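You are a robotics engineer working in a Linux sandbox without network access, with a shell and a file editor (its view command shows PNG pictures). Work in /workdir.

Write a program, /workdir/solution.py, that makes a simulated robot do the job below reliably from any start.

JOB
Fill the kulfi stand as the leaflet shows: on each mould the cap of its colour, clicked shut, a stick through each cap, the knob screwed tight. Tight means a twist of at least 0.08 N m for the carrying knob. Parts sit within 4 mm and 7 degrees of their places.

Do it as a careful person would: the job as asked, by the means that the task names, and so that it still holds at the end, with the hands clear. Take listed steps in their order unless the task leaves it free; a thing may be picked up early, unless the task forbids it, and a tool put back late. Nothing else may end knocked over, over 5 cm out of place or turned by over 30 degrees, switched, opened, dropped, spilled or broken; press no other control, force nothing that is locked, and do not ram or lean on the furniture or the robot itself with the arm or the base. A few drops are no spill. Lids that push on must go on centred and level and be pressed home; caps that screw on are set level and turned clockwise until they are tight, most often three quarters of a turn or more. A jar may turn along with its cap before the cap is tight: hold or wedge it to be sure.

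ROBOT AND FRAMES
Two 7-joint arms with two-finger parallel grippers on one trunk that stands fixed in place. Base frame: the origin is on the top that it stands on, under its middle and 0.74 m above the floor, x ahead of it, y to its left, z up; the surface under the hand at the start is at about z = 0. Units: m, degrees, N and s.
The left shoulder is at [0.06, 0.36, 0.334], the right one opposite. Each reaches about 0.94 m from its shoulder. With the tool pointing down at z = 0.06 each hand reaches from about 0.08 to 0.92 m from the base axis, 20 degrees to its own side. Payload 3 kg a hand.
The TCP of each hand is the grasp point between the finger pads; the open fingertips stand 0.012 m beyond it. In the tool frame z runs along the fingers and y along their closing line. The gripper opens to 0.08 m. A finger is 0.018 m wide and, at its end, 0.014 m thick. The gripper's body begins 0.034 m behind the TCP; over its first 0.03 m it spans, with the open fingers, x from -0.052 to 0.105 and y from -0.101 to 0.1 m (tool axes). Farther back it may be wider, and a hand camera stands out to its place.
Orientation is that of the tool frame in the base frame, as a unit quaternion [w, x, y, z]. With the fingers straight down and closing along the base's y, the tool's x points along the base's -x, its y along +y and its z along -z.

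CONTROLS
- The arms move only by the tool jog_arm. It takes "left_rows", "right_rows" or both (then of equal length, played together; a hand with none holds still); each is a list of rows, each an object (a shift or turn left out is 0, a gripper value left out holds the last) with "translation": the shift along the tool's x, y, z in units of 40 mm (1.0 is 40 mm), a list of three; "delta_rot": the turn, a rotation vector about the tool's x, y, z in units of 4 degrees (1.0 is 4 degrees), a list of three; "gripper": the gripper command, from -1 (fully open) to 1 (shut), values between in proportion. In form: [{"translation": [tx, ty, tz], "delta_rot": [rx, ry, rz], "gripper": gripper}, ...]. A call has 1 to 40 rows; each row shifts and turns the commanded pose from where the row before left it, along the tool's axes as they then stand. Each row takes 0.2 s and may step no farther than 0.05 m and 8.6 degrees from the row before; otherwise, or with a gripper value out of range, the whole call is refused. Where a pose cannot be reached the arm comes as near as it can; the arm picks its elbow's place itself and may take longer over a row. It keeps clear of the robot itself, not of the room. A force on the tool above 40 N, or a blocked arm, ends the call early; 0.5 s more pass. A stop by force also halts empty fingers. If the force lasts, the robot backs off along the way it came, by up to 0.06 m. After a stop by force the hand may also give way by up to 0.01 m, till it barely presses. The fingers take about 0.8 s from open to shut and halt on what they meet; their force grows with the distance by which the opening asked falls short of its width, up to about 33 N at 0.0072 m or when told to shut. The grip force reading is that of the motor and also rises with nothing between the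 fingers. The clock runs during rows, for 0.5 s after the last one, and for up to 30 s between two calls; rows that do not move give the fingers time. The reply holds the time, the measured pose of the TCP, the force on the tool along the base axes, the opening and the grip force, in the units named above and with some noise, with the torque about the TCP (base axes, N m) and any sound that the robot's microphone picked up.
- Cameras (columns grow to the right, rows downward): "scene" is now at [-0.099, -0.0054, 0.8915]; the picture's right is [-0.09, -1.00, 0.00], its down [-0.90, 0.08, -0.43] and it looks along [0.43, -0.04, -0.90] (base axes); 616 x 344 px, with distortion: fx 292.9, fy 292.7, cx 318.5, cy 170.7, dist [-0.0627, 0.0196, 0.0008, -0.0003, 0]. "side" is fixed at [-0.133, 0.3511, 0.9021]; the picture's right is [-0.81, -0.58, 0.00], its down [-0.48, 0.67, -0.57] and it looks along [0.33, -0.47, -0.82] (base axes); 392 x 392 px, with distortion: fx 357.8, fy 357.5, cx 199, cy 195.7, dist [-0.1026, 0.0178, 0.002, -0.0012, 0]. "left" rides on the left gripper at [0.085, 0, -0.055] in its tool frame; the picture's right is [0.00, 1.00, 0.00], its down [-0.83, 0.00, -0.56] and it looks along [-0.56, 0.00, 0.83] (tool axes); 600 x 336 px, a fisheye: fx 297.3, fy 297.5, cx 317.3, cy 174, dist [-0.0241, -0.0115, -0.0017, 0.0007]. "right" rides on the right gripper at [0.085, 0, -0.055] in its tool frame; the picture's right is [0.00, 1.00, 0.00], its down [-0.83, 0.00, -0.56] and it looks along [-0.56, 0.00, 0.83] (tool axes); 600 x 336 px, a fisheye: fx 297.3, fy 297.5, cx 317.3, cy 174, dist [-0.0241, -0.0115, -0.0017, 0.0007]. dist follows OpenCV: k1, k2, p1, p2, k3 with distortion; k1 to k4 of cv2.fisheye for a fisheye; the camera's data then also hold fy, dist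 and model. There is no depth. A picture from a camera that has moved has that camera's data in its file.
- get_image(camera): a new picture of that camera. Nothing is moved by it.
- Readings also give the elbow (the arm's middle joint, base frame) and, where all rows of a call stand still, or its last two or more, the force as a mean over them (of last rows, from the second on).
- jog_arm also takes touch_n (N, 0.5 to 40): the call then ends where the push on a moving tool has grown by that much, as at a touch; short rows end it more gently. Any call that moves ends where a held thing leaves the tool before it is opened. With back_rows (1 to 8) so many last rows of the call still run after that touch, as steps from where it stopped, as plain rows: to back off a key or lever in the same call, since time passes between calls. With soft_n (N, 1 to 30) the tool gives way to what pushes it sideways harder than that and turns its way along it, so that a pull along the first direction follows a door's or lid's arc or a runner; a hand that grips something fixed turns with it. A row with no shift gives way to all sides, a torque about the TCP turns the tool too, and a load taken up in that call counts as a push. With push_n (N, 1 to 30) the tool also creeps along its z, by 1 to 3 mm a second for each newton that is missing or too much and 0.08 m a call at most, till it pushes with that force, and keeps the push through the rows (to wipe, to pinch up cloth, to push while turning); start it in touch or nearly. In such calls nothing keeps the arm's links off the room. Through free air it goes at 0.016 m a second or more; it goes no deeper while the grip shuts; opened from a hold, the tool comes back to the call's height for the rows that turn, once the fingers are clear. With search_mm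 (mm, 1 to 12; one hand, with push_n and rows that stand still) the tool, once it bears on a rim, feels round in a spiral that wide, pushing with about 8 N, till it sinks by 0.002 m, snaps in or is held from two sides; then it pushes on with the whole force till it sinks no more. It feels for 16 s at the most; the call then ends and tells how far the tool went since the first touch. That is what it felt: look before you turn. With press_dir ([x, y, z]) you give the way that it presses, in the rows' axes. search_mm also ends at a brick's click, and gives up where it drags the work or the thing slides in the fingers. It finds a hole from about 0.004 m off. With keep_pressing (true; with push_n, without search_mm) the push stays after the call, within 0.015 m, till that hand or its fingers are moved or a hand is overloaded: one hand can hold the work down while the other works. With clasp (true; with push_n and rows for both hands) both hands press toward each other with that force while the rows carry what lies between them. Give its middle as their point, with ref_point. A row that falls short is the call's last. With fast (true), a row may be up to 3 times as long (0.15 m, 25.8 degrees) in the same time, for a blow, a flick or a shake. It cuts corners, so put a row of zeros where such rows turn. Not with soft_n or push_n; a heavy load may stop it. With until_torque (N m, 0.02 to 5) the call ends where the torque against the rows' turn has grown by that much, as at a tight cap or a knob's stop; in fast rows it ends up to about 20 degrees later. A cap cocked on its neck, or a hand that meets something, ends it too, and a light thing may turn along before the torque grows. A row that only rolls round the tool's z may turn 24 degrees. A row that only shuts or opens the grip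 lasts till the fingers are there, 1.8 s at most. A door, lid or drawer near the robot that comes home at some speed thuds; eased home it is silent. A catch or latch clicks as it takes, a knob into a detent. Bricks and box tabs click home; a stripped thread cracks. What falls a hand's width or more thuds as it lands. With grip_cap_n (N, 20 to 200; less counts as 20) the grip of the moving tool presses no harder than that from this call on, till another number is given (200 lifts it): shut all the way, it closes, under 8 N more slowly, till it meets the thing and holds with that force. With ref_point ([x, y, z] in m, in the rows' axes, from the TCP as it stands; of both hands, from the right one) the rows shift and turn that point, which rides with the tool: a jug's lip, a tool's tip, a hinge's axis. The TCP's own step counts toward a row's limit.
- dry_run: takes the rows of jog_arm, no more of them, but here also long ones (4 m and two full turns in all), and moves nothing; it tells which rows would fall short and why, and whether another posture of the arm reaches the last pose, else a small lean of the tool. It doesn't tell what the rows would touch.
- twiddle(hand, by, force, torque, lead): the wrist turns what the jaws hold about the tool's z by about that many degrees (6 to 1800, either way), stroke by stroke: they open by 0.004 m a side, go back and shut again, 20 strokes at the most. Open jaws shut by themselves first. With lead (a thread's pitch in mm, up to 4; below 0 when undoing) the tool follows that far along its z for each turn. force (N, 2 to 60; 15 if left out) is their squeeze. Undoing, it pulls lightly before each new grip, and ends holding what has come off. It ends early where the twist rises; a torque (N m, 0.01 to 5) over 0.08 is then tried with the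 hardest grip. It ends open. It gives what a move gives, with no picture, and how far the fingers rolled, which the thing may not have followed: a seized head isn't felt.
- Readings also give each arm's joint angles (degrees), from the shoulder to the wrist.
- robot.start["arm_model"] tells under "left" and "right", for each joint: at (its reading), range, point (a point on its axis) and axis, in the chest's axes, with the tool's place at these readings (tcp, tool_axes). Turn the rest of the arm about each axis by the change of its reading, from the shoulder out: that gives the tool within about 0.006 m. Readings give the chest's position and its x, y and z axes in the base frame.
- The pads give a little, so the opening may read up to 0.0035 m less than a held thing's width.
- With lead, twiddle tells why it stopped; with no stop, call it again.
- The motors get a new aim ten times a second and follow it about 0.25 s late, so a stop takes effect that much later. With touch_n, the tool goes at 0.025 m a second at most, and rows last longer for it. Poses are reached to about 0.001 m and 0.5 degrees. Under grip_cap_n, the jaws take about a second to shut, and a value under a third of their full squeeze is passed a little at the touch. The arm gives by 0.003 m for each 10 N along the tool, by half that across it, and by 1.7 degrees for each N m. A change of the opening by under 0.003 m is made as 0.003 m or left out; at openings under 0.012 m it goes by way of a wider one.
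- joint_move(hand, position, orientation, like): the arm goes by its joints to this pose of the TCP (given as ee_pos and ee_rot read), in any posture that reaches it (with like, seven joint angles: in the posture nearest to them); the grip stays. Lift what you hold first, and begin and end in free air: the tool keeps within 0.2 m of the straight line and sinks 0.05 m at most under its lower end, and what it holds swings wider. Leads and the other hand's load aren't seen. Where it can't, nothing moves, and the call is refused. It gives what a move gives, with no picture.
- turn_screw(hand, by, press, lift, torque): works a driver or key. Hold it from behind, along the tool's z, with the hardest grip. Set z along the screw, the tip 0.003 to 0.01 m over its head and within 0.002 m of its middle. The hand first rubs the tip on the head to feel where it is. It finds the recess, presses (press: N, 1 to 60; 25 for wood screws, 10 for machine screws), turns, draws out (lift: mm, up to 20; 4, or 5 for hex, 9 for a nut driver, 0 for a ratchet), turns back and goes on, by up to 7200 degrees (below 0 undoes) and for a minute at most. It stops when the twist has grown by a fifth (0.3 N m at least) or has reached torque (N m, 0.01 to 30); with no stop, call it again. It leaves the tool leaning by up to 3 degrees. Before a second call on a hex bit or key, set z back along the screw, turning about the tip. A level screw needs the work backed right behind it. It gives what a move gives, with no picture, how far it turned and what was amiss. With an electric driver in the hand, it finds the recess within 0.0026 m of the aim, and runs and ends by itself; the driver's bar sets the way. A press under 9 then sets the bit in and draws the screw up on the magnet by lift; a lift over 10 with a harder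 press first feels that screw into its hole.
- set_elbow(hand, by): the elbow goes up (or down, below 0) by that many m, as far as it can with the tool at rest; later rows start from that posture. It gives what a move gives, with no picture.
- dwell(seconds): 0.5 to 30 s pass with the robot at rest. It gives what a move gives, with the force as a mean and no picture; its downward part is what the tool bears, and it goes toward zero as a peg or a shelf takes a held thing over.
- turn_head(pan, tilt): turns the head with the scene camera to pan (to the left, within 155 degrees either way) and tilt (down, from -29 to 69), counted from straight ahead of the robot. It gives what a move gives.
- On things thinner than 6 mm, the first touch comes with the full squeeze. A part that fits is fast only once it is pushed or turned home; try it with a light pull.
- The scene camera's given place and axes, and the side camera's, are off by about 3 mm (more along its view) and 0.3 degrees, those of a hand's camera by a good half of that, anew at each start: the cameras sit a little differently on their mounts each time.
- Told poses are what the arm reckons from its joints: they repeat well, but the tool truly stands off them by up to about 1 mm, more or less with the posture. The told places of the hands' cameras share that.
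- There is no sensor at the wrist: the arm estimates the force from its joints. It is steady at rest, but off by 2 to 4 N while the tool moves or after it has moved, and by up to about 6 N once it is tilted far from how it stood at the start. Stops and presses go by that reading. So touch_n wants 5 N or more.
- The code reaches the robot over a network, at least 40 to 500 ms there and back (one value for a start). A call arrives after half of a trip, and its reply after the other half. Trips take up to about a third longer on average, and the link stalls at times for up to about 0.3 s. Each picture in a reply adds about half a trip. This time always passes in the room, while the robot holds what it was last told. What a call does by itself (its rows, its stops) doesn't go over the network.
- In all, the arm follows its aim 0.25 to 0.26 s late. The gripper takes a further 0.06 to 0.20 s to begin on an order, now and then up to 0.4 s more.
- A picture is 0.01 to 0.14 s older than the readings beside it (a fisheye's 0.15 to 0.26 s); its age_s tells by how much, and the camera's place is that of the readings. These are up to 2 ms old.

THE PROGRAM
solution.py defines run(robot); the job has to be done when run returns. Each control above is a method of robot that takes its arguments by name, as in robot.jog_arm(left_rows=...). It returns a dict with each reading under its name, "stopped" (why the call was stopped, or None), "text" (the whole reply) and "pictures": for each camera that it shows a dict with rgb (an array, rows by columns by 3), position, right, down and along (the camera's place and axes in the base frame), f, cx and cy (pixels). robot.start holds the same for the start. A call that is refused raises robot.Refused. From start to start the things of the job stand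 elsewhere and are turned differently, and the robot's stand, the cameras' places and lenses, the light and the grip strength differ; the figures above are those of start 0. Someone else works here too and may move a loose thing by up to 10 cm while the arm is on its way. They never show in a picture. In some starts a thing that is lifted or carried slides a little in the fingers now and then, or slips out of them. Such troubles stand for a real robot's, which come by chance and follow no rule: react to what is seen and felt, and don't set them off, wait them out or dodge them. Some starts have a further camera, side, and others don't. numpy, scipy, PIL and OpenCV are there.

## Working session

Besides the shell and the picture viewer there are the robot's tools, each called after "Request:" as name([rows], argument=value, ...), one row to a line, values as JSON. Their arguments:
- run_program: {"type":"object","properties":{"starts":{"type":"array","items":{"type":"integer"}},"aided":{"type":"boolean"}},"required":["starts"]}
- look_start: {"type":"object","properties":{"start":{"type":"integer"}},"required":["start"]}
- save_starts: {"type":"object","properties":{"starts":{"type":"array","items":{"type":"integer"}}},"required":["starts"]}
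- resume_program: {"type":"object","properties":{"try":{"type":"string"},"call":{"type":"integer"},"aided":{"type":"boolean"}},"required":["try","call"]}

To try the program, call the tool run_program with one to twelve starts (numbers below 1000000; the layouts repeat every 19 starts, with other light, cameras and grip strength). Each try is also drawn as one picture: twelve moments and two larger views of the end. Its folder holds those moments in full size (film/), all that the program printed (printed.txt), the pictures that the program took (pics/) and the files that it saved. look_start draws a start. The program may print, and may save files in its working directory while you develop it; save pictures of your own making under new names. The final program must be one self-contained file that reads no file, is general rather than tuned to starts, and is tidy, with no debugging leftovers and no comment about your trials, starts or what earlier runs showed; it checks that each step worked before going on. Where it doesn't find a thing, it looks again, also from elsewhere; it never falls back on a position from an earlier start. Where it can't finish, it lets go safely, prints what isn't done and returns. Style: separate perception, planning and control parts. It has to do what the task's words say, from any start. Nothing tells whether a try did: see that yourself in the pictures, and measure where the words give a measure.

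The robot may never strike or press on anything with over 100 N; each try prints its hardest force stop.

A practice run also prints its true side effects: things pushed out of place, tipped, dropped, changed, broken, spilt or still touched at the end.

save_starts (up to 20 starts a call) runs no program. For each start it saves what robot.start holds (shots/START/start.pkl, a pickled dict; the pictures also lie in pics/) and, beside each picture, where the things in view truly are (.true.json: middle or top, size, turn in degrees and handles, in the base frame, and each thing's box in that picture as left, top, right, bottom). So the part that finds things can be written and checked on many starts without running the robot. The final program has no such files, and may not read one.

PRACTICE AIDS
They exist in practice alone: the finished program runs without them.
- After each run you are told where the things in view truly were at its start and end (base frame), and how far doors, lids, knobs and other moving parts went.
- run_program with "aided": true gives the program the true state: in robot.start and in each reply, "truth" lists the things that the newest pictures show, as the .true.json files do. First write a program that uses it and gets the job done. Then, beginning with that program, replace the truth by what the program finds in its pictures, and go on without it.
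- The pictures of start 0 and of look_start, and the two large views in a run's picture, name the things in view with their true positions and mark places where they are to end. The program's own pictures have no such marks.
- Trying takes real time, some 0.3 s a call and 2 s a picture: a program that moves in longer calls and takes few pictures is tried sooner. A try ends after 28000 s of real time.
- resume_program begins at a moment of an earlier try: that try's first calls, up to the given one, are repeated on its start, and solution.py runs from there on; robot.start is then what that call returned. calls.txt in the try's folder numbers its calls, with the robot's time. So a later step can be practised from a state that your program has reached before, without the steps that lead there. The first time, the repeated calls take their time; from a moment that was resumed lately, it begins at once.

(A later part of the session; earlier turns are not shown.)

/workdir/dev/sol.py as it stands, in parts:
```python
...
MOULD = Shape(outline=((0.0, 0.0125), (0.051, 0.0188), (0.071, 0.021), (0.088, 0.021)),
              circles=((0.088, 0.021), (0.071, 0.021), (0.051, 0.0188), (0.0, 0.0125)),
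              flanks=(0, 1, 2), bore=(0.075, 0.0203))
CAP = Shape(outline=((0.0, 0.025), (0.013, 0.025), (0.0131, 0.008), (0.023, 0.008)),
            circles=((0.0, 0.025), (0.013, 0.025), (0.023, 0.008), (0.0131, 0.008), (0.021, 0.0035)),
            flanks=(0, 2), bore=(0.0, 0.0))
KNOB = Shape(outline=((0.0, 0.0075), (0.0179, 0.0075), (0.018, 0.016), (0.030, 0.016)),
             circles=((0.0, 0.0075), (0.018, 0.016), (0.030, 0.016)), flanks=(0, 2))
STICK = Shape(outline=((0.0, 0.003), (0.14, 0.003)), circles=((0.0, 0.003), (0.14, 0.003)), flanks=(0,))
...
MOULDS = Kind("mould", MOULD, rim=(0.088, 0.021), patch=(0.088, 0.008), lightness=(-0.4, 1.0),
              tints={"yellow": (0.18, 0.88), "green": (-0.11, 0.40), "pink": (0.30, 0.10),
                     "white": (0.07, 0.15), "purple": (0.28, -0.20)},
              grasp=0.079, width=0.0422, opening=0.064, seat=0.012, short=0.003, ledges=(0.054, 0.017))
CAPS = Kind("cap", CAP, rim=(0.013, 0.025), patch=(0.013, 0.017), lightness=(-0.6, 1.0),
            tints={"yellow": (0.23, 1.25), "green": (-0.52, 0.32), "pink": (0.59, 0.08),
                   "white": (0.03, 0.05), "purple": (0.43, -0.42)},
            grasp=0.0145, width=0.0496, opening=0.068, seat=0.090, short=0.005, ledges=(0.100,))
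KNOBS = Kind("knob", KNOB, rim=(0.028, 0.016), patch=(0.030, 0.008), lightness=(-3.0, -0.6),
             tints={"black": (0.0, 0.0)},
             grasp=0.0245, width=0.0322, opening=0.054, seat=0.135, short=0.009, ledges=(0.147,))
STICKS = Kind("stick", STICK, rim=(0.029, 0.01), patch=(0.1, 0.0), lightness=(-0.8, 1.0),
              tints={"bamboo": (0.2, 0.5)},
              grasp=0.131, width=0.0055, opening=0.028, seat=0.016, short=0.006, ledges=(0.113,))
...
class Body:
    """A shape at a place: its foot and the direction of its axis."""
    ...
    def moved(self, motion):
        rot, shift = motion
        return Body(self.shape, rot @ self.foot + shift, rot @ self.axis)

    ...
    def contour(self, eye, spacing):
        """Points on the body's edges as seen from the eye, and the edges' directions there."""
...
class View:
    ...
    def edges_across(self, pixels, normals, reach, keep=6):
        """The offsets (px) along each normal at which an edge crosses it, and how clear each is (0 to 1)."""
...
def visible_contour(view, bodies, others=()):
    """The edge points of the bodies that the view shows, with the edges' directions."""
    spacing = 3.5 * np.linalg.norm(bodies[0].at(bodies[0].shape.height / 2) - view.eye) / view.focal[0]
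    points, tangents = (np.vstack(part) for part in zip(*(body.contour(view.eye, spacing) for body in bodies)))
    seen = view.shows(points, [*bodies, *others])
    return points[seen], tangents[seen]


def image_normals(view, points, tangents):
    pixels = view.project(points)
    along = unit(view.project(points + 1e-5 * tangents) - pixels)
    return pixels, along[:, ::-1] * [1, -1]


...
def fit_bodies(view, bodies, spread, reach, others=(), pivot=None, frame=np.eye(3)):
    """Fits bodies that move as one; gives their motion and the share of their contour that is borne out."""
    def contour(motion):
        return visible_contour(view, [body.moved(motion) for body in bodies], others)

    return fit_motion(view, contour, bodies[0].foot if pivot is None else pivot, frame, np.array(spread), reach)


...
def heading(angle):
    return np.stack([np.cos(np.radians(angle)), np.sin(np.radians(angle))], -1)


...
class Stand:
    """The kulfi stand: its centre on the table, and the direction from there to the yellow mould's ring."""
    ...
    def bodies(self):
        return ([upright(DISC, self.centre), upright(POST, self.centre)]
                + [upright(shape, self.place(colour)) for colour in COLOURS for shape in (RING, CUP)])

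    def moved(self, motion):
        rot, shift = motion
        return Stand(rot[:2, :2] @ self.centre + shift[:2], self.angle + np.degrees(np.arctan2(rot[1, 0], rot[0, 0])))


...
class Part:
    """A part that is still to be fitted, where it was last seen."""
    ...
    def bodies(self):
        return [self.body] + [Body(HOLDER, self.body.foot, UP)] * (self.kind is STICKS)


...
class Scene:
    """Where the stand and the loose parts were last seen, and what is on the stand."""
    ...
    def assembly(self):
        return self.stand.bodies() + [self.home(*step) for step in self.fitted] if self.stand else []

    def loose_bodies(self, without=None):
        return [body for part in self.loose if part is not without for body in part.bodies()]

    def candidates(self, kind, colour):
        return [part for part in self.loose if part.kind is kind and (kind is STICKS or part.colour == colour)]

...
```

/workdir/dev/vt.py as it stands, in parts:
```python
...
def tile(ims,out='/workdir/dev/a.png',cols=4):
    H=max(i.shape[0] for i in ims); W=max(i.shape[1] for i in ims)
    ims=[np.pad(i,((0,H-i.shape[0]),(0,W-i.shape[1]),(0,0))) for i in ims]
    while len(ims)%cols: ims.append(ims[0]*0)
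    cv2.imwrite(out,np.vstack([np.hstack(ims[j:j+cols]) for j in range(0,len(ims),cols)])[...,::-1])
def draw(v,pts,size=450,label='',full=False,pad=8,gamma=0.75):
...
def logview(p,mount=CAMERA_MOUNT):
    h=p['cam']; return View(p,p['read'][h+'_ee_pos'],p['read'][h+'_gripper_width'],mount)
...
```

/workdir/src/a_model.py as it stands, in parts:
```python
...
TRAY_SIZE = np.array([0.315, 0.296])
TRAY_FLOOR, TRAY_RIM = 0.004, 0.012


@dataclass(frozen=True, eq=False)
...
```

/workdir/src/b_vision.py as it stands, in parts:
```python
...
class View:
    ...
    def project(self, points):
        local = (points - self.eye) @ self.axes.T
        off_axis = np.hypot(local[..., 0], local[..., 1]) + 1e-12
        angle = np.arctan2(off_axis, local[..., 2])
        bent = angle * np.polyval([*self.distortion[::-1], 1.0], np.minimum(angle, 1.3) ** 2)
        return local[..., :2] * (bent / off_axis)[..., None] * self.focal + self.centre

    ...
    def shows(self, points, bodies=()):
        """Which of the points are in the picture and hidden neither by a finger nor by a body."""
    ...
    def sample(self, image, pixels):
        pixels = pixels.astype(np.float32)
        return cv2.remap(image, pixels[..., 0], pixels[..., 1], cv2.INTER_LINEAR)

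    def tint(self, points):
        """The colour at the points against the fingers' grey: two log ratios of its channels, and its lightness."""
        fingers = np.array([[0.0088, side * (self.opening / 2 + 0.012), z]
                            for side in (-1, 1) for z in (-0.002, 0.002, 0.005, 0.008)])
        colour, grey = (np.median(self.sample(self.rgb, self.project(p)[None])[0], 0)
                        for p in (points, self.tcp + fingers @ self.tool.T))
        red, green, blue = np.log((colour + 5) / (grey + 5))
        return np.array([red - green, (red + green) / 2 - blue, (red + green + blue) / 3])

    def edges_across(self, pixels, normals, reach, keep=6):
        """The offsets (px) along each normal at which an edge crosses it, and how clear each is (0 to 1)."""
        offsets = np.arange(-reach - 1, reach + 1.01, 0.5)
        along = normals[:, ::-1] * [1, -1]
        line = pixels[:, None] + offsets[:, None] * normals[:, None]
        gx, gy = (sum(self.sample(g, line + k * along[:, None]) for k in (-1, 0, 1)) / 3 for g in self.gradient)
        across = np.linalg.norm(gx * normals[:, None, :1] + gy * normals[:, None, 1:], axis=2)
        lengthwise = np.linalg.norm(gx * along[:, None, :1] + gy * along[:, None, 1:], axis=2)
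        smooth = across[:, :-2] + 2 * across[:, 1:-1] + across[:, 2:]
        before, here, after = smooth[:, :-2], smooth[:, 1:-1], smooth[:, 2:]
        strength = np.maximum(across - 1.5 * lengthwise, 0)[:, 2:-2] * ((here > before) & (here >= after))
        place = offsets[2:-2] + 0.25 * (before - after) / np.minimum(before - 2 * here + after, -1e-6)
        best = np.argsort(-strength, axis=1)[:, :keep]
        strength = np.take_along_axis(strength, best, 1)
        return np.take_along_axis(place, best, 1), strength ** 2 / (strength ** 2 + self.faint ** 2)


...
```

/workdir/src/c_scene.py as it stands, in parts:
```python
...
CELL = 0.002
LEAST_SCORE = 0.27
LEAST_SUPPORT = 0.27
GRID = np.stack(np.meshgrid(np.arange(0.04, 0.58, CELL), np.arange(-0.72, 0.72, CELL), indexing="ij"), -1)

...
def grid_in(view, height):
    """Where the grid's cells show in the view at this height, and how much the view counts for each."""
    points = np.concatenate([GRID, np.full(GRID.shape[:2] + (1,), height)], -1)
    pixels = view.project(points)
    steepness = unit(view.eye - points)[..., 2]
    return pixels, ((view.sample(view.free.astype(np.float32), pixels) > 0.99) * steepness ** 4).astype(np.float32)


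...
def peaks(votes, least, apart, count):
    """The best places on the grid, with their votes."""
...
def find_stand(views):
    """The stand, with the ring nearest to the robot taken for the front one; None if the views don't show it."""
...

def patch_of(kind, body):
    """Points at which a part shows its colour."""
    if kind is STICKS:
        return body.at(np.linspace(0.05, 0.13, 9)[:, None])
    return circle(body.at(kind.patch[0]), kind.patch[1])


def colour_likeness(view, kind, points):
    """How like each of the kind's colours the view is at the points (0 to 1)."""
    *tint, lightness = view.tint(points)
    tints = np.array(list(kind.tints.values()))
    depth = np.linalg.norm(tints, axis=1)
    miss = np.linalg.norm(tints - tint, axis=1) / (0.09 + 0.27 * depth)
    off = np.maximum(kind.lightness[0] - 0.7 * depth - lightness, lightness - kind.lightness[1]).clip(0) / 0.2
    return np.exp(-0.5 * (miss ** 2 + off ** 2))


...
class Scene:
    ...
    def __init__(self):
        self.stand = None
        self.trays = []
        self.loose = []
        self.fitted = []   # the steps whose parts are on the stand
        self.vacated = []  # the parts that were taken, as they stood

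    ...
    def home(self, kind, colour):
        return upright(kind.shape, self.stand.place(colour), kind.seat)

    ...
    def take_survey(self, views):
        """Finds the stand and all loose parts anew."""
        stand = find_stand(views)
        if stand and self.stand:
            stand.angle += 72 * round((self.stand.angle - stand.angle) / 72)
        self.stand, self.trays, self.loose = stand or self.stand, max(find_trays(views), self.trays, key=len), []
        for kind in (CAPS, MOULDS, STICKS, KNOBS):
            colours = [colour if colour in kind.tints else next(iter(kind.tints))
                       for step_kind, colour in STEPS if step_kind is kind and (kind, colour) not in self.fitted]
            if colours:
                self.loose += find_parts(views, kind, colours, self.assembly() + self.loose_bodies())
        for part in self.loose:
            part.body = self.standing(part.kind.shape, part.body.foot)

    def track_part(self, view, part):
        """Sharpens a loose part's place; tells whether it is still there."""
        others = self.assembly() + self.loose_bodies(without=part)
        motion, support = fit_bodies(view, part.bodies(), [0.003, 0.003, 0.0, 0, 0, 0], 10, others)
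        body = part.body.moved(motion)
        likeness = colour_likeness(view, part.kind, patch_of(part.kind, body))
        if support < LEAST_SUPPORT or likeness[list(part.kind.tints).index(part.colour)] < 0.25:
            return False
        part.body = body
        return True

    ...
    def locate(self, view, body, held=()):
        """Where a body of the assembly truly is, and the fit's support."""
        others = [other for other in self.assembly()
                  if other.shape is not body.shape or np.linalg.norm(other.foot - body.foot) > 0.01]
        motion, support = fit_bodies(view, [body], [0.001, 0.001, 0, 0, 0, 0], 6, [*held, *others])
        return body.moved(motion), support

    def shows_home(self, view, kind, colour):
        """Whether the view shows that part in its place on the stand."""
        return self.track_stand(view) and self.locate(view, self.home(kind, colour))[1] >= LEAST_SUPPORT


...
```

```bash
cd /workdir; cat > dev/seg.sh <<'E'
#!/bin/bash
# usage: seg.sh run firstcall lastcall [width]
awk -v a=$2 -v b=$3 '$1 ~ /^[0-9]+$/ {n=$1} n>=a && n<=b' /workdir/runs/$1/trace.txt | grep -v "picture.*survey\|fit track_held" | sed 's/stopped in row [0-9]* ([a-z]* hand): the force on the tool changed.*/TOUCH/; s/jog t_rows=/j/; s/  */ /g; s/stops so far[^]]*//' | cut -c1-${4:-200}
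E
chmod +x dev/seg.sh; dev/seg.sh 021_start2 328 334; echo ...; dev/seg.sh 021_start2 360 366; echo ...;  dev/seg.sh 021_start2 390 404; echo ...; dev/seg.sh 021_start2 421 462 | grep -v " joi " | cut -c1-250
```

```text
328 t483.9 l j1 [ 0.4329 -0.094 0.2196] [-179.9 0.1] F[ 1.6 -0.2 -3.2] w0.0233 q[3,22,51,117,-22,51,-114] 
 picture 58 white-cap confirm<take_step
 truth: white mould cap [0.433, -0.092, 0.128] -> [0.431, -0.093, 0.102] tilt 0 yaw -160.0
 fit track_stand n21 r10 support 0.42 foot [ 0.368 -0.0917 0. ] moved [0.4 0.2 0. ] turn [0. 0. 0.]
 fit locate n1 r6 support 0.47 foot [ 0.4318 -0.0915 0.09 ] moved [-0.1 -0.3 0. ] turn [0. 0. 0.]
== purple-cap
331 t489.3 l j3 [ 0.4336 -0.0938 0.3101] [-179.9 0.2] F[ 1.2 -0.7 -2.2] w0.0233 q[-2,13,56,112,-13,61,-121] 
332 t493.0 l joi [ 0.3027 -0.3964 0.31 ] [-89.9 -25.7] F[ 1.5 -0.6 -2.4] w0.0233 q[30,52,60,78,-46,50,2] 2.9 
333 t494.2 l j1 [ 0.303 -0.3963 0.3101] [-90. -25.8] F[ 1.5 -0.7 -2.4] w0.068 q[30,52,60,78,-46,50,2] 
334 t495.6 l j4 [ 0.2648 -0.4619 0.2201] [-89.9 -25.7] F[ 1.9 0.3 -1.9] w0.068 q[46,64,52,62,-49,48,3] 
 picture 59 purple-cap sight<pick
 fit track_part n1 r10 support 0.90 foot [ 0.2648 -0.4614 0.004 ] moved [0.8 0.6 0. ] turn [0. 0. 0.]
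!! the purple cap is not where it was
...
360 t536.5 r joi [ 0.2089 -0.7925 0.3851] [-18.4 -7.9] F[-0.2 1.7 2.4] w0.0638 q[0,-25,-70,118,0,85,-45] 0.2 
361 t539.5 l joi [0.2933 0.3892 0.4747] [-42.4 -17.7] F[-0.9 0.7 -3.1] w0.068 q[20,-74,-20,150,-9,87,-32] 11.7 
362 t542.6 l joi [0.5321 0.0934 0.3206] [-71.9 17.7] F[3.2 0.9 0.9] w0.068 q[23,7,11,111,-15,76,-31] 3.5 
363 t544.8 l joi [ 0.4557 -0.1879 0.2652] [-88.1 3. ] F[-0.4 -1.6 -2. ] w0.068 q[25,30,38,95,-31,63,-14] 1.2 
364 t547.0 l joi [ 0.3029 -0.396 0.3099] [-90.1 -26.1] F[ 2.6 -1.8 -1.8] w0.068 q[30,52,61,79,-46,49,2] 2.6 
365 t547.8 l j1 [ 0.3028 -0.396 0.31 ] [-90.2 -26.1] F[ 2.6 -1.9 -1.9] w0.068 q[30,52,61,79,-46,49,2] 
366 t549.3 l j4 [ 0.2643 -0.4612 0.2201] [-90.2 -26.1] F[ 2. 0.7 -1.6] w0.068 q[46,64,52,62,-50,47,3] 
 picture 66 purple-cap sight<pick
 fit track_part n1 r10 support 0.87 foot [ 0.2651 -0.4612 0.004 ] moved [1.1 0.8 0. ] turn [0. 0. 0.]
!! the purple cap is not where it was
...
391 t595.6 r joi [ 0.3266 -0.4932 0.3099] [-45.1 38.1] F[ 1.1 0.6 -0.6] w0.0638 q[-28,-18,-4,140,7,95,12] 1.3 
392 t596.6 r j1 [ 0.3266 -0.4932 0.3099] [-45.1 38.1] F[ 1. 0.7 -0.7] w0.0678 q[-28,-18,-4,140,7,95,12] 
393 t598.0 r j4 [ 0.2645 -0.4616 0.22 ] [-45.3 38.2] F[1.8 0.2 0.5] w0.0678 q[-28,-22,-5,158,6,81,10] 
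 picture 73 purple-cap sight<pick
 fit track_part n1 r10 support 0.58 foot [ 0.2653 -0.4616 0.004 ] moved [1.3 0.4 0. ] turn [0. 0. 0.]
396 t601.1 r j6 [ 0.2662 -0.4616 0.0642] [-45.1 38.2] F[ 2.1 1. -0.8] w0.0678 q[-26,7,-5,160,12,51,4] 
 picture 74 purple-cap sight<pick
 fit track_part n1 r10 support 0.38 foot [ 0.2656 -0.4616 0.004 ] moved [0.3 0.1 0. ] turn [0. 0. 0.]
399 t604.6 r j2 ouch_n=7.0 [ 0.2663 -0.4611 0.0237] [-45.2 38.3] F[2.3 1.2 1. ] w0.0678 q[-26,16,-4,158,15,44,1] 
400 t606.4 r j1 [ 0.2664 -0.4611 0.0238] [-45.2 38.1] F[2.3 1.2 0.9] w0.0484 q[-26,16,-4,158,15,44,1] 
401 t608.2 r j6 [ 0.2658 -0.4599 0.1998] [-45.3 38.2] F[ 0.7 1.1 -0.2] w0.0484 q[-27,-19,-6,160,6,77,10] 
402 t613.0 r j20 [0.4096 0.1278 0.2 ] [ 0.1 38.2] F[ 2.6 1.6 -1.1] w0.0244 q[22,37,29,92,12,81,46] ['heard: thud','stopped in row 20 (right hand): the held thing left the tool; the commanded pose is n
!! the right hand was stopped: stopped in row 20 (right hand): the held thing left the tool; the commanded pose is now the measured one
403 t614.6 r j1 [0.4097 0.1277 0.1999] [ 0.1 38.2] F[ 2.7 1.2 -1. ] w0.0675 q[22,37,29,92,12,81,46] 
404 t615.4 r j1 [0.4094 0.1273 0.2201] [ 0. 38.1] F[ 0.6 1.8 -1.9] w0.0675 q[22,35,30,91,12,83,46] 
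...
 survey: Stand(centre=array([ 0.366, -0.092]), angle=np.float64(144.0)) purple-cap[0.426 0.174] bamboo-stick[ 0.45 -0.292] bamboo-stick[ 0.45 -0.442] bamboo-stick[ 0.45 -0.342] bamboo-stick[ 0.45 -0.3
== purple-cap
427 t652.0 l j1 [0.4263 0.1745 0.31 ] [-105.1 -0.1] F[ 0.3 -0.4 -1.2] w0.068 q[40,-23,-12,146,-6,57,-74] 
428 t653.2 l j3 [0.4257 0.1745 0.2193] [-105. -0.1] F[ 1.9 -0.4 -1.7] w0.068 q[40,-14,-14,152,-5,41,-75] 
 picture 81 purple-cap sight<pick
 fit track_part n1 r10 support 0.43 foot [0.4234 0.1697 0.004 ] moved [-2.6 -4.3 0. ] turn [0. 0. 0.]
431 t656.3 l j6 [0.4237 0.1698 0.0578] [-105. -0.1] F[ 2.7 -0.5 -0.1] w0.068 q[38,14,-9,153,10,13,-85] 
 picture 82 purple-cap sight<pick
 fit track_part n1 r10 support 0.35 foot [0.4219 0.1685 0.004 ] moved [-1.5 -1.2 0. ] turn [0. 0. 0.]
434 t659.9 l j2 ouch_n=7.0 [0.422 0.169 0.0183] [-105.1 -0.1] F[ 0.6 0.8 -0.7] w0.068 q[35,22,-4,151,13,7,-87] 
435 t661.6 l j1 [0.4216 0.1689 0.0182] [-105.1 -0.1] F[ 0.6 0.6 -1.2] w0.0495 q[35,22,-4,151,13,7,-87] 
436 t663.4 l j6 [0.4211 0.1696 0.1998] [-105.1 -0.1] F[ 0.6 -0.1 -3.8] w0.0488 q[42,-12,-14,154,-4,38,-74] 
437 t665.4 l j7 [ 0.3853 -0.0311 0.1993] [-108. -0.] F[2.2 1.8 0.1] w0.0488 q[52,4,-2,134,0,41,-58] 
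 picture 83 purple-cap look_at_held<look_at_held
 truth: purple mould cap [0.424, 0.173, 0.016] -> [0.387, -0.024, 0.197] tilt 179 yaw 0.0
 held cap by [-1.2 0.2 -2.4] turn 1.1 foot in tool [-1.7 0.2 11.8]
 fit track_stand n21 r10 support 0.36 foot [ 0.3669 -0.0922 0. ] moved [ 0.9 -0.2 0. ] turn [0. 0. 0.4]
440 t668.5 l j3 [ 0.3861 -0.0293 0.1253] [-108. 0.7] F[ 2.8 -1.1 -0.4] w0.0488 q[54,14,-4,136,1,31,-58] 
 picture 84 purple-cap look_at_held<look_at_held
 truth: purple mould cap [0.387, -0.024, 0.197] -> [0.388, -0.023, 0.123] tilt 179 yaw 0.0
 held cap by [-0.3 0.1 0.1] turn 0.2 foot in tool [-2. 0.3 11.9]
 fit track_stand n21 r10 support 0.33 foot [ 0.367 -0.093 0. ] moved [ 0.1 -0.8 0. ] turn [ 0. 0. -0.4]
 fit locate n1 r6 support 0.53 foot [ 0.3868 -0.0322 0.012 ] moved [ 0. -0.1 0. ] turn [0. 0. 0.]
443 t671.4 l j1 [ 0.3869 -0.0302 0.1254] [-108. 1.1] F[ 2.4 -0.4 -2.1] w0.0488 q[55,14,-4,135,0,31,-58] 
 picture 85 purple-cap look_at_held<look_at_held
 held cap by [-0.2 -0. 0.1] turn 0.0 foot in tool [-2.3 0.2 12.1]
 fit track_stand n21 r10 support 0.35 foot [ 0.3673 -0.0925 0. ] moved [0.3 0.4 0. ] turn [0. 0. 0.2]
 fit locate n1 r6 support 0.50 foot [ 0.3867 -0.0323 0.012 ] moved [-0.1 -0.7 0. ] turn [0. 0. 0.]
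446 t674.1 l j1 [ 0.3869 -0.0303 0.1256] [-108. 1.1] F[ 2.5 -0.4 -2.1] w0.0488 q[55,14,-4,135,0,31,-58] 
447 t675.0 l j1 ouch_n=7.0 [ 0.3871 -0.0303 0.1196] [-108. 1.1] F[ 0.5 1.3 -1.1] w0.0488 q[55,15,-4,135,0,31,-58] 
448 t677.0 l j7 ouch_n=7.0 [ 0.3867 -0.0302 0.1081] [-108. 1.1] F[0.8 1. 0.1] w0.0488 q[54,16,-4,135,0,29,-58] 
449 t678.6 l j6 ouch_n=7.0 [ 0.3866 -0.0301 0.1044] [-108. 1.1] F[ 0.7 0.8 -0.2] w0.0488 q[54,17,-4,135,0,29,-58] ["TOUCH
450 t679.9 l j1 [ 0.3865 -0.0301 0.1043] [-108. 1.1] F[ 1. 0.8 -1. ] w0.068 q[54,17,-4,135,0,29,-58] 
451 t680.6 l j1 [ 0.3864 -0.0313 0.1246] [-108. 0.2] F[ 2.2 2.1 -2.2] w0.068 q[54,14,-3,136,1,30,-58] 
452 t682.1 l j1 [ 0.3868 -0.0319 0.1257] [-108. 0.2] F[1.3 0.5 0.5] w0.0227 q[54,14,-3,136,1,31,-58] 
453 t682.9 l j1 ouch_n=7.0 [ 0.3868 -0.0322 0.1255] [-108. 0.2] F[0.5 2.2 5. ] w0.0229 q[54,14,-3,136,1,31,-58] 
454 t683.7 l j1 ouch_n=7.0 [ 0.3861 -0.0326 0.1252] [-108. 0.2] F[0.5 3.6 8.4] w0.0229 q[54,14,-3,136,1,31,-58] 
455 t684.9 l j9 ouch_n=7.0 [ 0.3866 -0.0324 0.1253] [-108. 0.] F[ 3.3 0.5 -1.5] w0.0227 q[53,14,-3,135,2,31,-59] ["TOUCH
456 t687.9 l j12 push_n=30 [ 0.3871 -0.0335 0.1249] [-108. -0.1] F[-2.7 6.7 29.3] w0.0227 q[53,14,-3,135,2,31,-59] 
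457 t688.7 l j1 [ 0.3866 -0.0334 0.125 ] [-108.1 -0.2] F[-1.9 4.5 29.8] w0.0227 q[53,14,-3,135,2,30,-59] 
458 t689.5 l j1 [ 0.3867 -0.0334 0.1249] [-108.1 -0.2] F[-1.7 4.7 29.7] w0.0227 q[53,14,-3,135,2,30,-59] 
459 t690.7 l j9 ouch_n=7.0 [ 0.3866 -0.0337 0.1254] [-108.2 -0.1] F[ 0.7 -1.1 -0.1] w0.0227 q[53,14,-2,135,2,31,-59] ["TOUCH
460 t693.7 l j12 push_n=30 [ 0.3867 -0.035 0.1248] [-108.2 -0.1] F[-5.9 7. 29.6] w0.0231 q[52,14,-2,135,2,31,-59] 
!! the cap did not click
461 t695.1 l j4 [ 0.3859 -0.033 0.2072] [-108.2 -0.1] F[ 0.5 0.8 -2.3] w0.0224 q[52,4,-2,134,0,42,-58] 
462 t695.9 l j1 [ 0.387 -0.0351 0.2194] [-108.2 -0.1] F[ 3.3 1.1 -2.3] w0.0224 q[52,3,-2,133,0,44,-58] 
```

```bash
cd /workdir; dev/seg.sh 021_start7 64 67 170; dev/seg.sh 021_start7 90 100 170 | grep -v " joi "; dev/seg.sh 021_start7 270 277 170| tail -8; echo; dev/seg.sh 021_start12 224 227 170; cat > dev/pic.py <<'E'
from vt import *
# usage: pic.py run:index ... ; draws the scene as believed
ims=[]
K={'mould':MOULD,'cap':CAP,'knob':KNOB,'stick':STICK}
for a in sys.argv[1:]:
    run,i=a.split(':'); L=pickle.load(open(f'runs/{run}/log.pkl','rb')); p=L[int(i)]; v=logview(p,p['mount']); sc=p['scene']; pts=[]
    for k,c,f,ax in sc['loose']: pts.append(Body(K[k],f,ax).contour(v.eye,0.006)[0])
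    pts=[np.vstack(pts)] if pts else []
    if sc['stand']: pts.append(np.vstack([b.contour(v.eye,0.008)[0] for b in Stand(*sc['stand']).bodies()]))
    ims.append(draw(v,pts,780,a+' '+p['tag'],full=True))
tile(ims,cols=2)
E
```

```text
64 t96.0 l j3 [0.4253 0.4781 0.2198] [60. -0.1] F[ 1.3 1. -0.5] w0.064 q[9,-20,-28,156,-14,43,53] 
 picture 14 green-mould sight<pick
 fit track_part n1 r10 support 0.45 foot [0.4272 0.4773 0.004 ] moved [ 1.2 -0.7 0. ] turn [0. 0. 0.]
67 t99.0 l j4 [0.4272 0.4776 0.1231] [60. -0.] F[ 0.4 0.5 -0.4] w0.064 q[13,-2,-32,159,-3,23,44] 
 picture 15 green-mould sight<pick
 fit track_part n1 r10 support 0.27 foot [0.4271 0.4774 0.004 ] moved [-0.1 0.1 0. ] turn [0. 0. 0.]
!! the green mould is not where it was
96 t146.2 l j1 [0.4254 0.4777 0.31 ] [60.1 -0.2] F[ 0.5 -0.6 -0.9] w0.064 q[9,-30,-25,150,-15,59,54] 
97 t147.4 l j3 [0.4257 0.4781 0.2199] [60.1 0. ] F[ 0.4 -0.5 -0.1] w0.064 q[9,-20,-28,156,-14,43,53] 
 picture 22 green-mould sight<pick
 fit track_part n1 r10 support 0.43 foot [0.4268 0.4773 0.004 ] moved [ 0.8 -0.7 0. ] turn [0. 0. 0.]
100 t150.3 l j4 [0.4263 0.477 0.1231] [60.1 0.2] F[ 1.8 -0.3 0.3] w0.064 q[13,-2,-32,159,-3,23,44] 
 picture 23 green-mould sight<pick
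 fit track_part n1 r10 support 0.26 foot [0.427 0.4773 0.004 ] moved [ 0.1 -0.1 0. ] turn [0. 0. 0.]
!! the green mould is not where it was
 held mould by [-1.6 -0.1 1.5] turn 0.8 foot in tool [35.3 -0.4 76. ]
 fit track_stand n16 r10 support 0.36 foot [0.3402 0.1064 0. ] moved [0.2 2.4 0. ] turn [ 0. 0. -0.2]
277 t444.1 l j4 [0.3291 0.1731 0.1518] [-90.6 -26.9] F[ 1.6 -1. -0.8] w0.041 q[-6,-22,41,169,76,37,-123] [']
 picture 61 purple-mould look_at_held<look_at_held
 truth: jamun mould [0.328, 0.168, 0.225] -> [0.329, 0.172, 0.113] tilt 1 yaw -164.0
 held mould by [-1.1 -0.1 0.7] turn 0.0 foot in tool [33.9 -0.7 77. ]
 fit track_stand n16 r10 support 0.24 foot [0.3404 0.1056 0. ] moved [ 0.2 -0.8 0. ] turn [0. 0. 0.3]
!! the stand is not where it was

224 t336.5 l joi [0.5009 0.1979 0.4499] [11.1 -3.4] F[ 1.2 1.6 -0.9] w0.0683 q[45,-22,-22,124,-6,71,37] 2.6 
225 t338.7 l joi [ 0.3733 -0.1973 0.3106] [ -0.2 -26.1] F[-0.4 1.4 0.1] w0.0683 q[76,12,-11,110,-28,50,82] 3.1 
226 t339.4 l j1 [ 0.3736 -0.1969 0.3107] [ -0.1 -26. ] F[-0.5 1.5 0. ] w0.0683 q[76,12,-11,110,-28,50,82] 
227 t341.4 l j3 [ 0.374 -0.198 0.2203] [ -0.2 -26. ] F[-0.6 0.3 1.4] w0.0683 q[75,19,-11,114,-32,40,88] 
 picture 45 yellow-cap sight<pick
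 fit track_part n1 r10 support 0.87 foot [ 0.3742 -0.1962 0.004 ] moved [0.2 1.8 0. ] turn [0. 0. 0.]
!! the yellow cap is not where it was
```

```bash
cd /workdir; python3 dev/pic.py 021_start7:15 021_start7:61 021_start12:45 021_start2:81 021_start2:82 021_start2:83
```

```text
(no output)
```

View /workdir/dev/a.png

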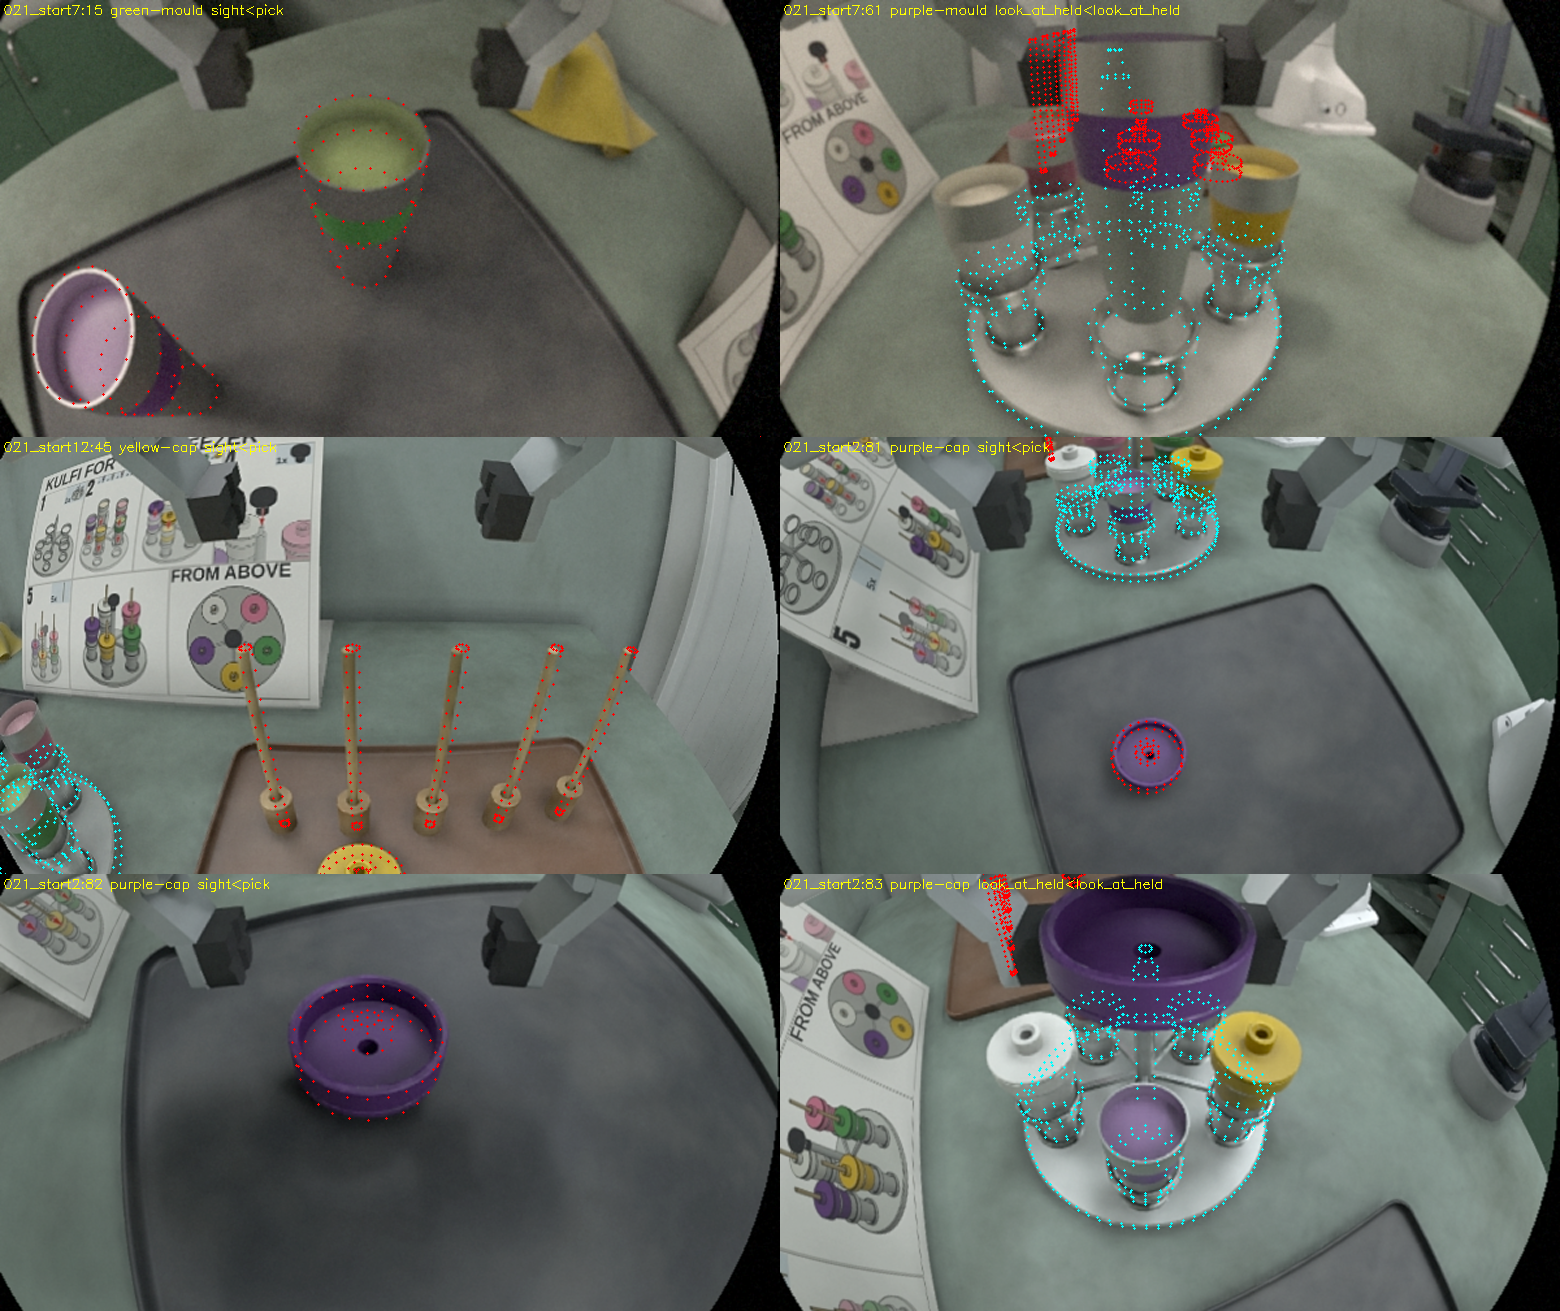

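```bash
cd /workdir; cat >> dev/vt.py <<'E'
KINDS={k.name:k for k in (MOULDS,CAPS,KNOBS,STICKS)}
def logscene(p):
    s=p['scene']; sc=Scene(); sc.stand=Stand(*s['stand']) if s['stand'] else None
    sc.loose=[Part(KINDS[k],c,Body(KINDS[k].shape,f,a)) for k,c,f,a in s['loose']]; sc.fitted=[(KINDS[k],c) for k,c in s['fitted']]
    return sc
def logheld(p,v):
    h=p['scene']['held']
    return [] if not h else [Body(KINDS[h[0]].shape,h[2],h[3]).moved((v.tool,v.tcp))]
E
cat > dev/t29.py <<'E'
from vt import *
rng=np.random.default_rng(0); R={}
def stat(v,bodies,others,spread):
    m,s=fit_bodies(v,bodies,spread,10,others); pts,tan=visible_contour(v,[b.moved(m) for b in bodies],others)
    if len(pts)<12: return None
    px,n=image_normals(v,pts,tan); off,cl=v.edges_across(px,n,9,keep=10)
    ch=np.mean([(cl*np.exp(-0.5*((off-d)/0.6)**2)).max(1).mean() for d in(-7,-5.5,-4,-2.5,2.5,4,5.5,7)])
    return s,s/(ch+0.03),s-ch
for run in sys.argv[1:]:
    L=pickle.load(open(f'runs/{run}/log.pkl','rb'))
    for i,p in enumerate(L):
        tag=p['tag']
        if 'survey' in tag or not p['scene']['stand'] or i<3 or i%2: continue
        v=logview(p,p['mount']); sc=logscene(p); d=rng.uniform(0.015,0.06)*heading(rng.uniform(0,360)); sh=(np.eye(3),np.r_[d,0])
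        if 'sight' in tag:
            if 'stick' in tag: part=min(sc.candidates(STICKS,''),key=lambda q:np.linalg.norm(q.body.foot-v.tcp))
            else: part=sc.candidates(KINDS[tag.split()[0].split('-')[1]],tag.split('-')[0])[0]
            key=part.kind.name; B=part.bodies(); O=sc.assembly()+sc.loose_bodies(part); sp=[0.003,0.003,0,0,0,0]
        elif i%4==0: key='stand'; B=sc.assembly(); O=logheld(p,v)+sc.loose_bodies(); sp=[0.003,0.003,0,0,0,3.]
        else: continue
        for t,b in (('true',B),('off',[x.moved(sh) for x in B])):
            r=stat(v,b,O,sp)
            if r: R.setdefault((key,t),[]).append(r)
for k in sorted(R):
    a=np.array(R[k]); q=[0,3,10,50] if k[1]=='true' else [50,90,97,100]
    print(k,len(a),' | '.join(str(np.percentile(a[:,j],q).round(2)) for j in range(3)))
E
python3 dev/t29.py 021_start{0,1,3,5,6,7,9} 
```

```text
('cap', 'off') 36 [0.06 0.08 0.17 0.18] | [0.97 1.62 1.88 2.04] | [0.03 0.06 0.11 0.11]
('cap', 'true') 36 [0.31 0.33 0.35 0.48] | [2.22 2.58 2.73 3.86] | [0.2  0.23 0.26 0.38]
('knob', 'off') 7 [0.05 0.07 0.08 0.08] | [0.93 1.13 1.17 1.18] | [0.03 0.04 0.04 0.04]
('knob', 'true') 7 [0.47 0.47 0.48 0.57] | [3.25 3.29 3.37 3.68] | [0.42 0.42 0.42 0.44]
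('mould', 'off') 39 [0.06 0.11 0.11 0.12] | [1.   1.41 1.47 1.49] | [0.03 0.06 0.07 0.07]
('mould', 'true') 39 [0.34 0.35 0.39 0.5 ] | [3.03 3.22 3.35 3.88] | [0.28 0.29 0.32 0.41]
('stand', 'off') 94 [0.08 0.1  0.11 0.12] | [0.89 1.02 1.08 1.2 ] | [0.02 0.03 0.04 0.04]
('stand', 'true') 94 [0.3  0.32 0.34 0.39] | [1.85 2.04 2.16 2.43] | [0.18 0.2  0.22 0.26]
('stick', 'off') 35 [0.09 0.2  0.31 0.35] | [1.26 3.52 4.68 5.5 ] | [0.05 0.18 0.24 0.32]
('stick', 'true') 35 [0.47 0.47 0.5  0.56] | [4.43 4.78 5.11 6.14] | [0.4  0.42 0.44 0.51]
```

```bash
cd /workdir; python3 - <<'E'
def edit(p,*pairs):
    s=open(p).read()
    for a,b in pairs:
        assert s.count(a)==1,(p,s.count(a),a[:70])
        s=s.replace(a,b)
    open(p,'w').write(s)
open('dev/ed.py','w').write('''def edit(p,*pairs):
    s=open(p).read()
    for a,b in pairs:
        assert s.count(a)==1,(p,s.count(a),a[:70])
        s=s.replace(a,b)
    open(p,'w').write(s)
def between(p,a,b,new):
    s=open(p).read(); i=s.index(a); j=s.index(b,i) if b else len(s)
    open(p,'w').write(s[:i]+new+s[j:])
''')
import sys; sys.path.insert(0,'dev'); from ed import *
edit('src/a_model.py',("TRAY_FLOOR, TRAY_RIM = 0.004, 0.012\n","TRAY_FLOOR, TRAY_RIM = 0.004, 0.012\nLEAFLET_WIDTH = 0.44\n"))
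between('src/b_vision.py','    def tint(self, points):','    def edges_across','''    def tints(self, pixels):
        """The colours at the pixels against the fingers' grey: two log ratios of the channels, and the lightness."""
        fingers = np.array([[0.0088, side * (self.opening / 2 + 0.012), z]
                            for side in (-1, 1) for z in (-0.002, 0.002, 0.005, 0.008)])
        grey = np.median(self.sample(self.rgb, self.project(self.tcp + fingers @ self.tool.T)[None])[0], 0)
        red, green, blue = np.moveaxis(np.log((self.sample(self.rgb, pixels) + 5) / (grey + 5)), -1, 0)
        return np.stack([red - green, (red + green) / 2 - blue, (red + green + blue) / 3], -1)

''')
edit('src/c_scene.py',
("LEAST_SUPPORT = 0.27\n","LEAST_SUPPORT = 0.19\nSURE_SUPPORT = 0.26\n"),
("np.arange(0.04, 0.58, CELL)","np.arange(0.04, 0.62, CELL)"),
("*tint, lightness = view.tint(points)","*tint, lightness = np.median(view.tints(view.project(points)[None])[0], 0)"),
('''def patch_of(kind, body):''','''def find_leaflet(views):
    """The middle of the line on which the leaflet's white stands on the table; None if the views don't show it."""
    white, weights = np.zeros((2, *GRID.shape[:2]), np.float32)
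    for view in views:
        pixels, weight = grid_in(view, 0.0)
        lightness = view.tints(pixels)[..., 2]
        if weight.any():
            white += weight * np.clip((lightness - np.percentile(lightness[weight > 0], 70)) / 0.3, 0, 1)
            weights += weight
    strip = cv2.blur(white / (weights + 0.01), (round(LEAFLET_WIDTH / CELL), 5))
    found = peaks((np.roll(strip, -3, 0) - np.roll(strip, 3, 0)) * (GRID[..., 0] > 0.44), 0.3, 0.1, 1)
    return found[0][0] if found else None


def patch_of(kind, body):'''),
('''        self.stand = None
        self.trays = []
''','''        self.leaflet = None
        self.stand = None
        self.trays = []
'''),
('''        stand = find_stand(views)
        if stand and''','''        if self.leaflet is None:
            self.leaflet = find_leaflet(views)
        stand = find_stand(views)
        if stand and'''),
('''        likeness = colour_likeness(view, part.kind, patch_of(part.kind, body))
        if support < LEAST_SUPPORT or likeness[list(part.kind.tints).index(part.colour)] < 0.25:
            return False
''','''        patch = patch_of(part.kind, body)
        patch = patch[view.shows(patch, others)]
        if (support < (SURE_SUPPORT if part.kind is STICKS else LEAST_SUPPORT) or not len(patch)
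                or colour_likeness(view, part.kind, patch)[list(part.kind.tints).index(part.colour)] < 0.25):
            return False
'''),
("self.locate(view, self.home(kind, colour))[1] >= LEAST_SUPPORT","self.locate(view, self.home(kind, colour))[1] >= SURE_SUPPORT"),
)
E
cat > dev/t30.py <<'E'
from vt import *
for d in sorted(glob.glob('runs/021_*'))+sorted(glob.glob('runs/020_*')):
    L=pickle.load(open(d+'/log.pkl','rb')); S=[p for p in L if 'survey' in p['tag']]; out=[]
    for j in range(0,min(len(S),18),6):
        V=[logview(p,p['mount']) for p in S[j:j+6]]; _p=sol.peaks; got=[]
        def pk(*a): r=_p(a[0],0.0,0.03,1); got.append(r); return r
        sol.peaks=pk; find_leaflet(V); sol.peaks=_p; out.append('%s %.2f'%(got[0][0][0].round(3),got[0][0][1]))
    print(d[5:],*out)
E
python3 dev/t30.py; python3 - <<'E'
import pickle,numpy as np
for s in range(38):
    S=pickle.load(open(f'/workdir/shots/{s}/start.pkl','rb'))
    if s<19 or s%4==0: print(s,np.round(S['left_ee_pos'],2),np.round(S['right_ee_pos'],2),end=' | ' if s%2==0 else '\n')
E
```

```text
021_start0 [ 0.554 -0.11 ] 0.72
021_start1 [ 0.556 -0.006] 0.79
021_start10 [0.498 0.088] 0.74
021_start11 [0.55  0.008] 0.78 [0.55  0.008] 0.79 [0.548 0.008] 0.81
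021_start12 [0.556 0.054] 0.82 [0.558 0.054] 0.79 [0.556 0.054] 0.85
021_start2 [ 0.554 -0.106] 0.80 [ 0.554 -0.104] 0.76 [ 0.552 -0.104] 0.84
021_start3 [ 0.554 -0.062] 0.77
021_start5 [0.55  0.008] 0.72
021_start6 [ 0.556 -0.016] 0.80 [ 0.558 -0.016] 0.77
021_start7 [0.556 0.126] 0.82 [0.556 0.126] 0.79 [0.556 0.128] 0.85
021_start8 [ 0.55  -0.044] 0.72 [ 0.552 -0.046] 0.68 [ 0.55  -0.044] 0.75
021_start9 [0.556 0.02 ] 0.74
020_start13 [0.55  0.062] 0.79 [0.55  0.062] 0.76 [0.548 0.06 ] 0.82
020_start4 [0.55  0.008] 0.70
0 [0.67 0.01 0.31] [ 0.38 -0.38  0.31] | 1 [0.66 0.17 0.35] [ 0.46 -0.3   0.33]
2 [0.66 0.   0.26] [ 0.35 -0.38  0.33] | 3 [0.6  0.03 0.3 ] [ 0.54 -0.44  0.25]
4 [0.58 0.23 0.26] [ 0.63 -0.3   0.35] | 5 [0.67 0.21 0.29] [ 0.56 -0.21  0.32]
6 [0.66 0.16 0.35] [ 0.51 -0.34  0.33] | 7 [0.56 0.34 0.25] [ 0.59 -0.16  0.3 ]
8 [0.66 0.14 0.34] [ 0.51 -0.41  0.28] | 9 [0.58 0.24 0.3 ] [ 0.45 -0.25  0.34]
10 [0.49 0.37 0.3 ] [ 0.55 -0.11  0.27] | 11 [0.59 0.22 0.33] [ 0.49 -0.19  0.35]
12 [0.61 0.27 0.28] [ 0.49 -0.2   0.34] | 13 [0.58 0.37 0.24] [ 0.52 -0.16  0.27]
14 [0.54 0.02 0.33] [ 0.44 -0.42  0.34] | 15 [0.67 0.1  0.28] [ 0.57 -0.4   0.34]
16 [0.56 0.38 0.34] [ 0.57 -0.16  0.3 ] | 17 [0.58 0.16 0.28] [ 0.47 -0.22  0.3 ]
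18 [0.61 0.   0.28] [ 0.42 -0.37  0.28] | 20 [0.59 0.11 0.34] [ 0.49 -0.28  0.29] | 24 [0.57 0.24 0.3 ] [ 0.53 -0.25  0.26] | 28 [0.52 0.19 0.34] [ 0.6  -0.34  0.27] | 32 [0.49 0.29 0.32] [ 0.52 -0.21  0.35] | 36 [0.59 0.23 0.32] [ 0.58 -0.31  0.26] | 
```

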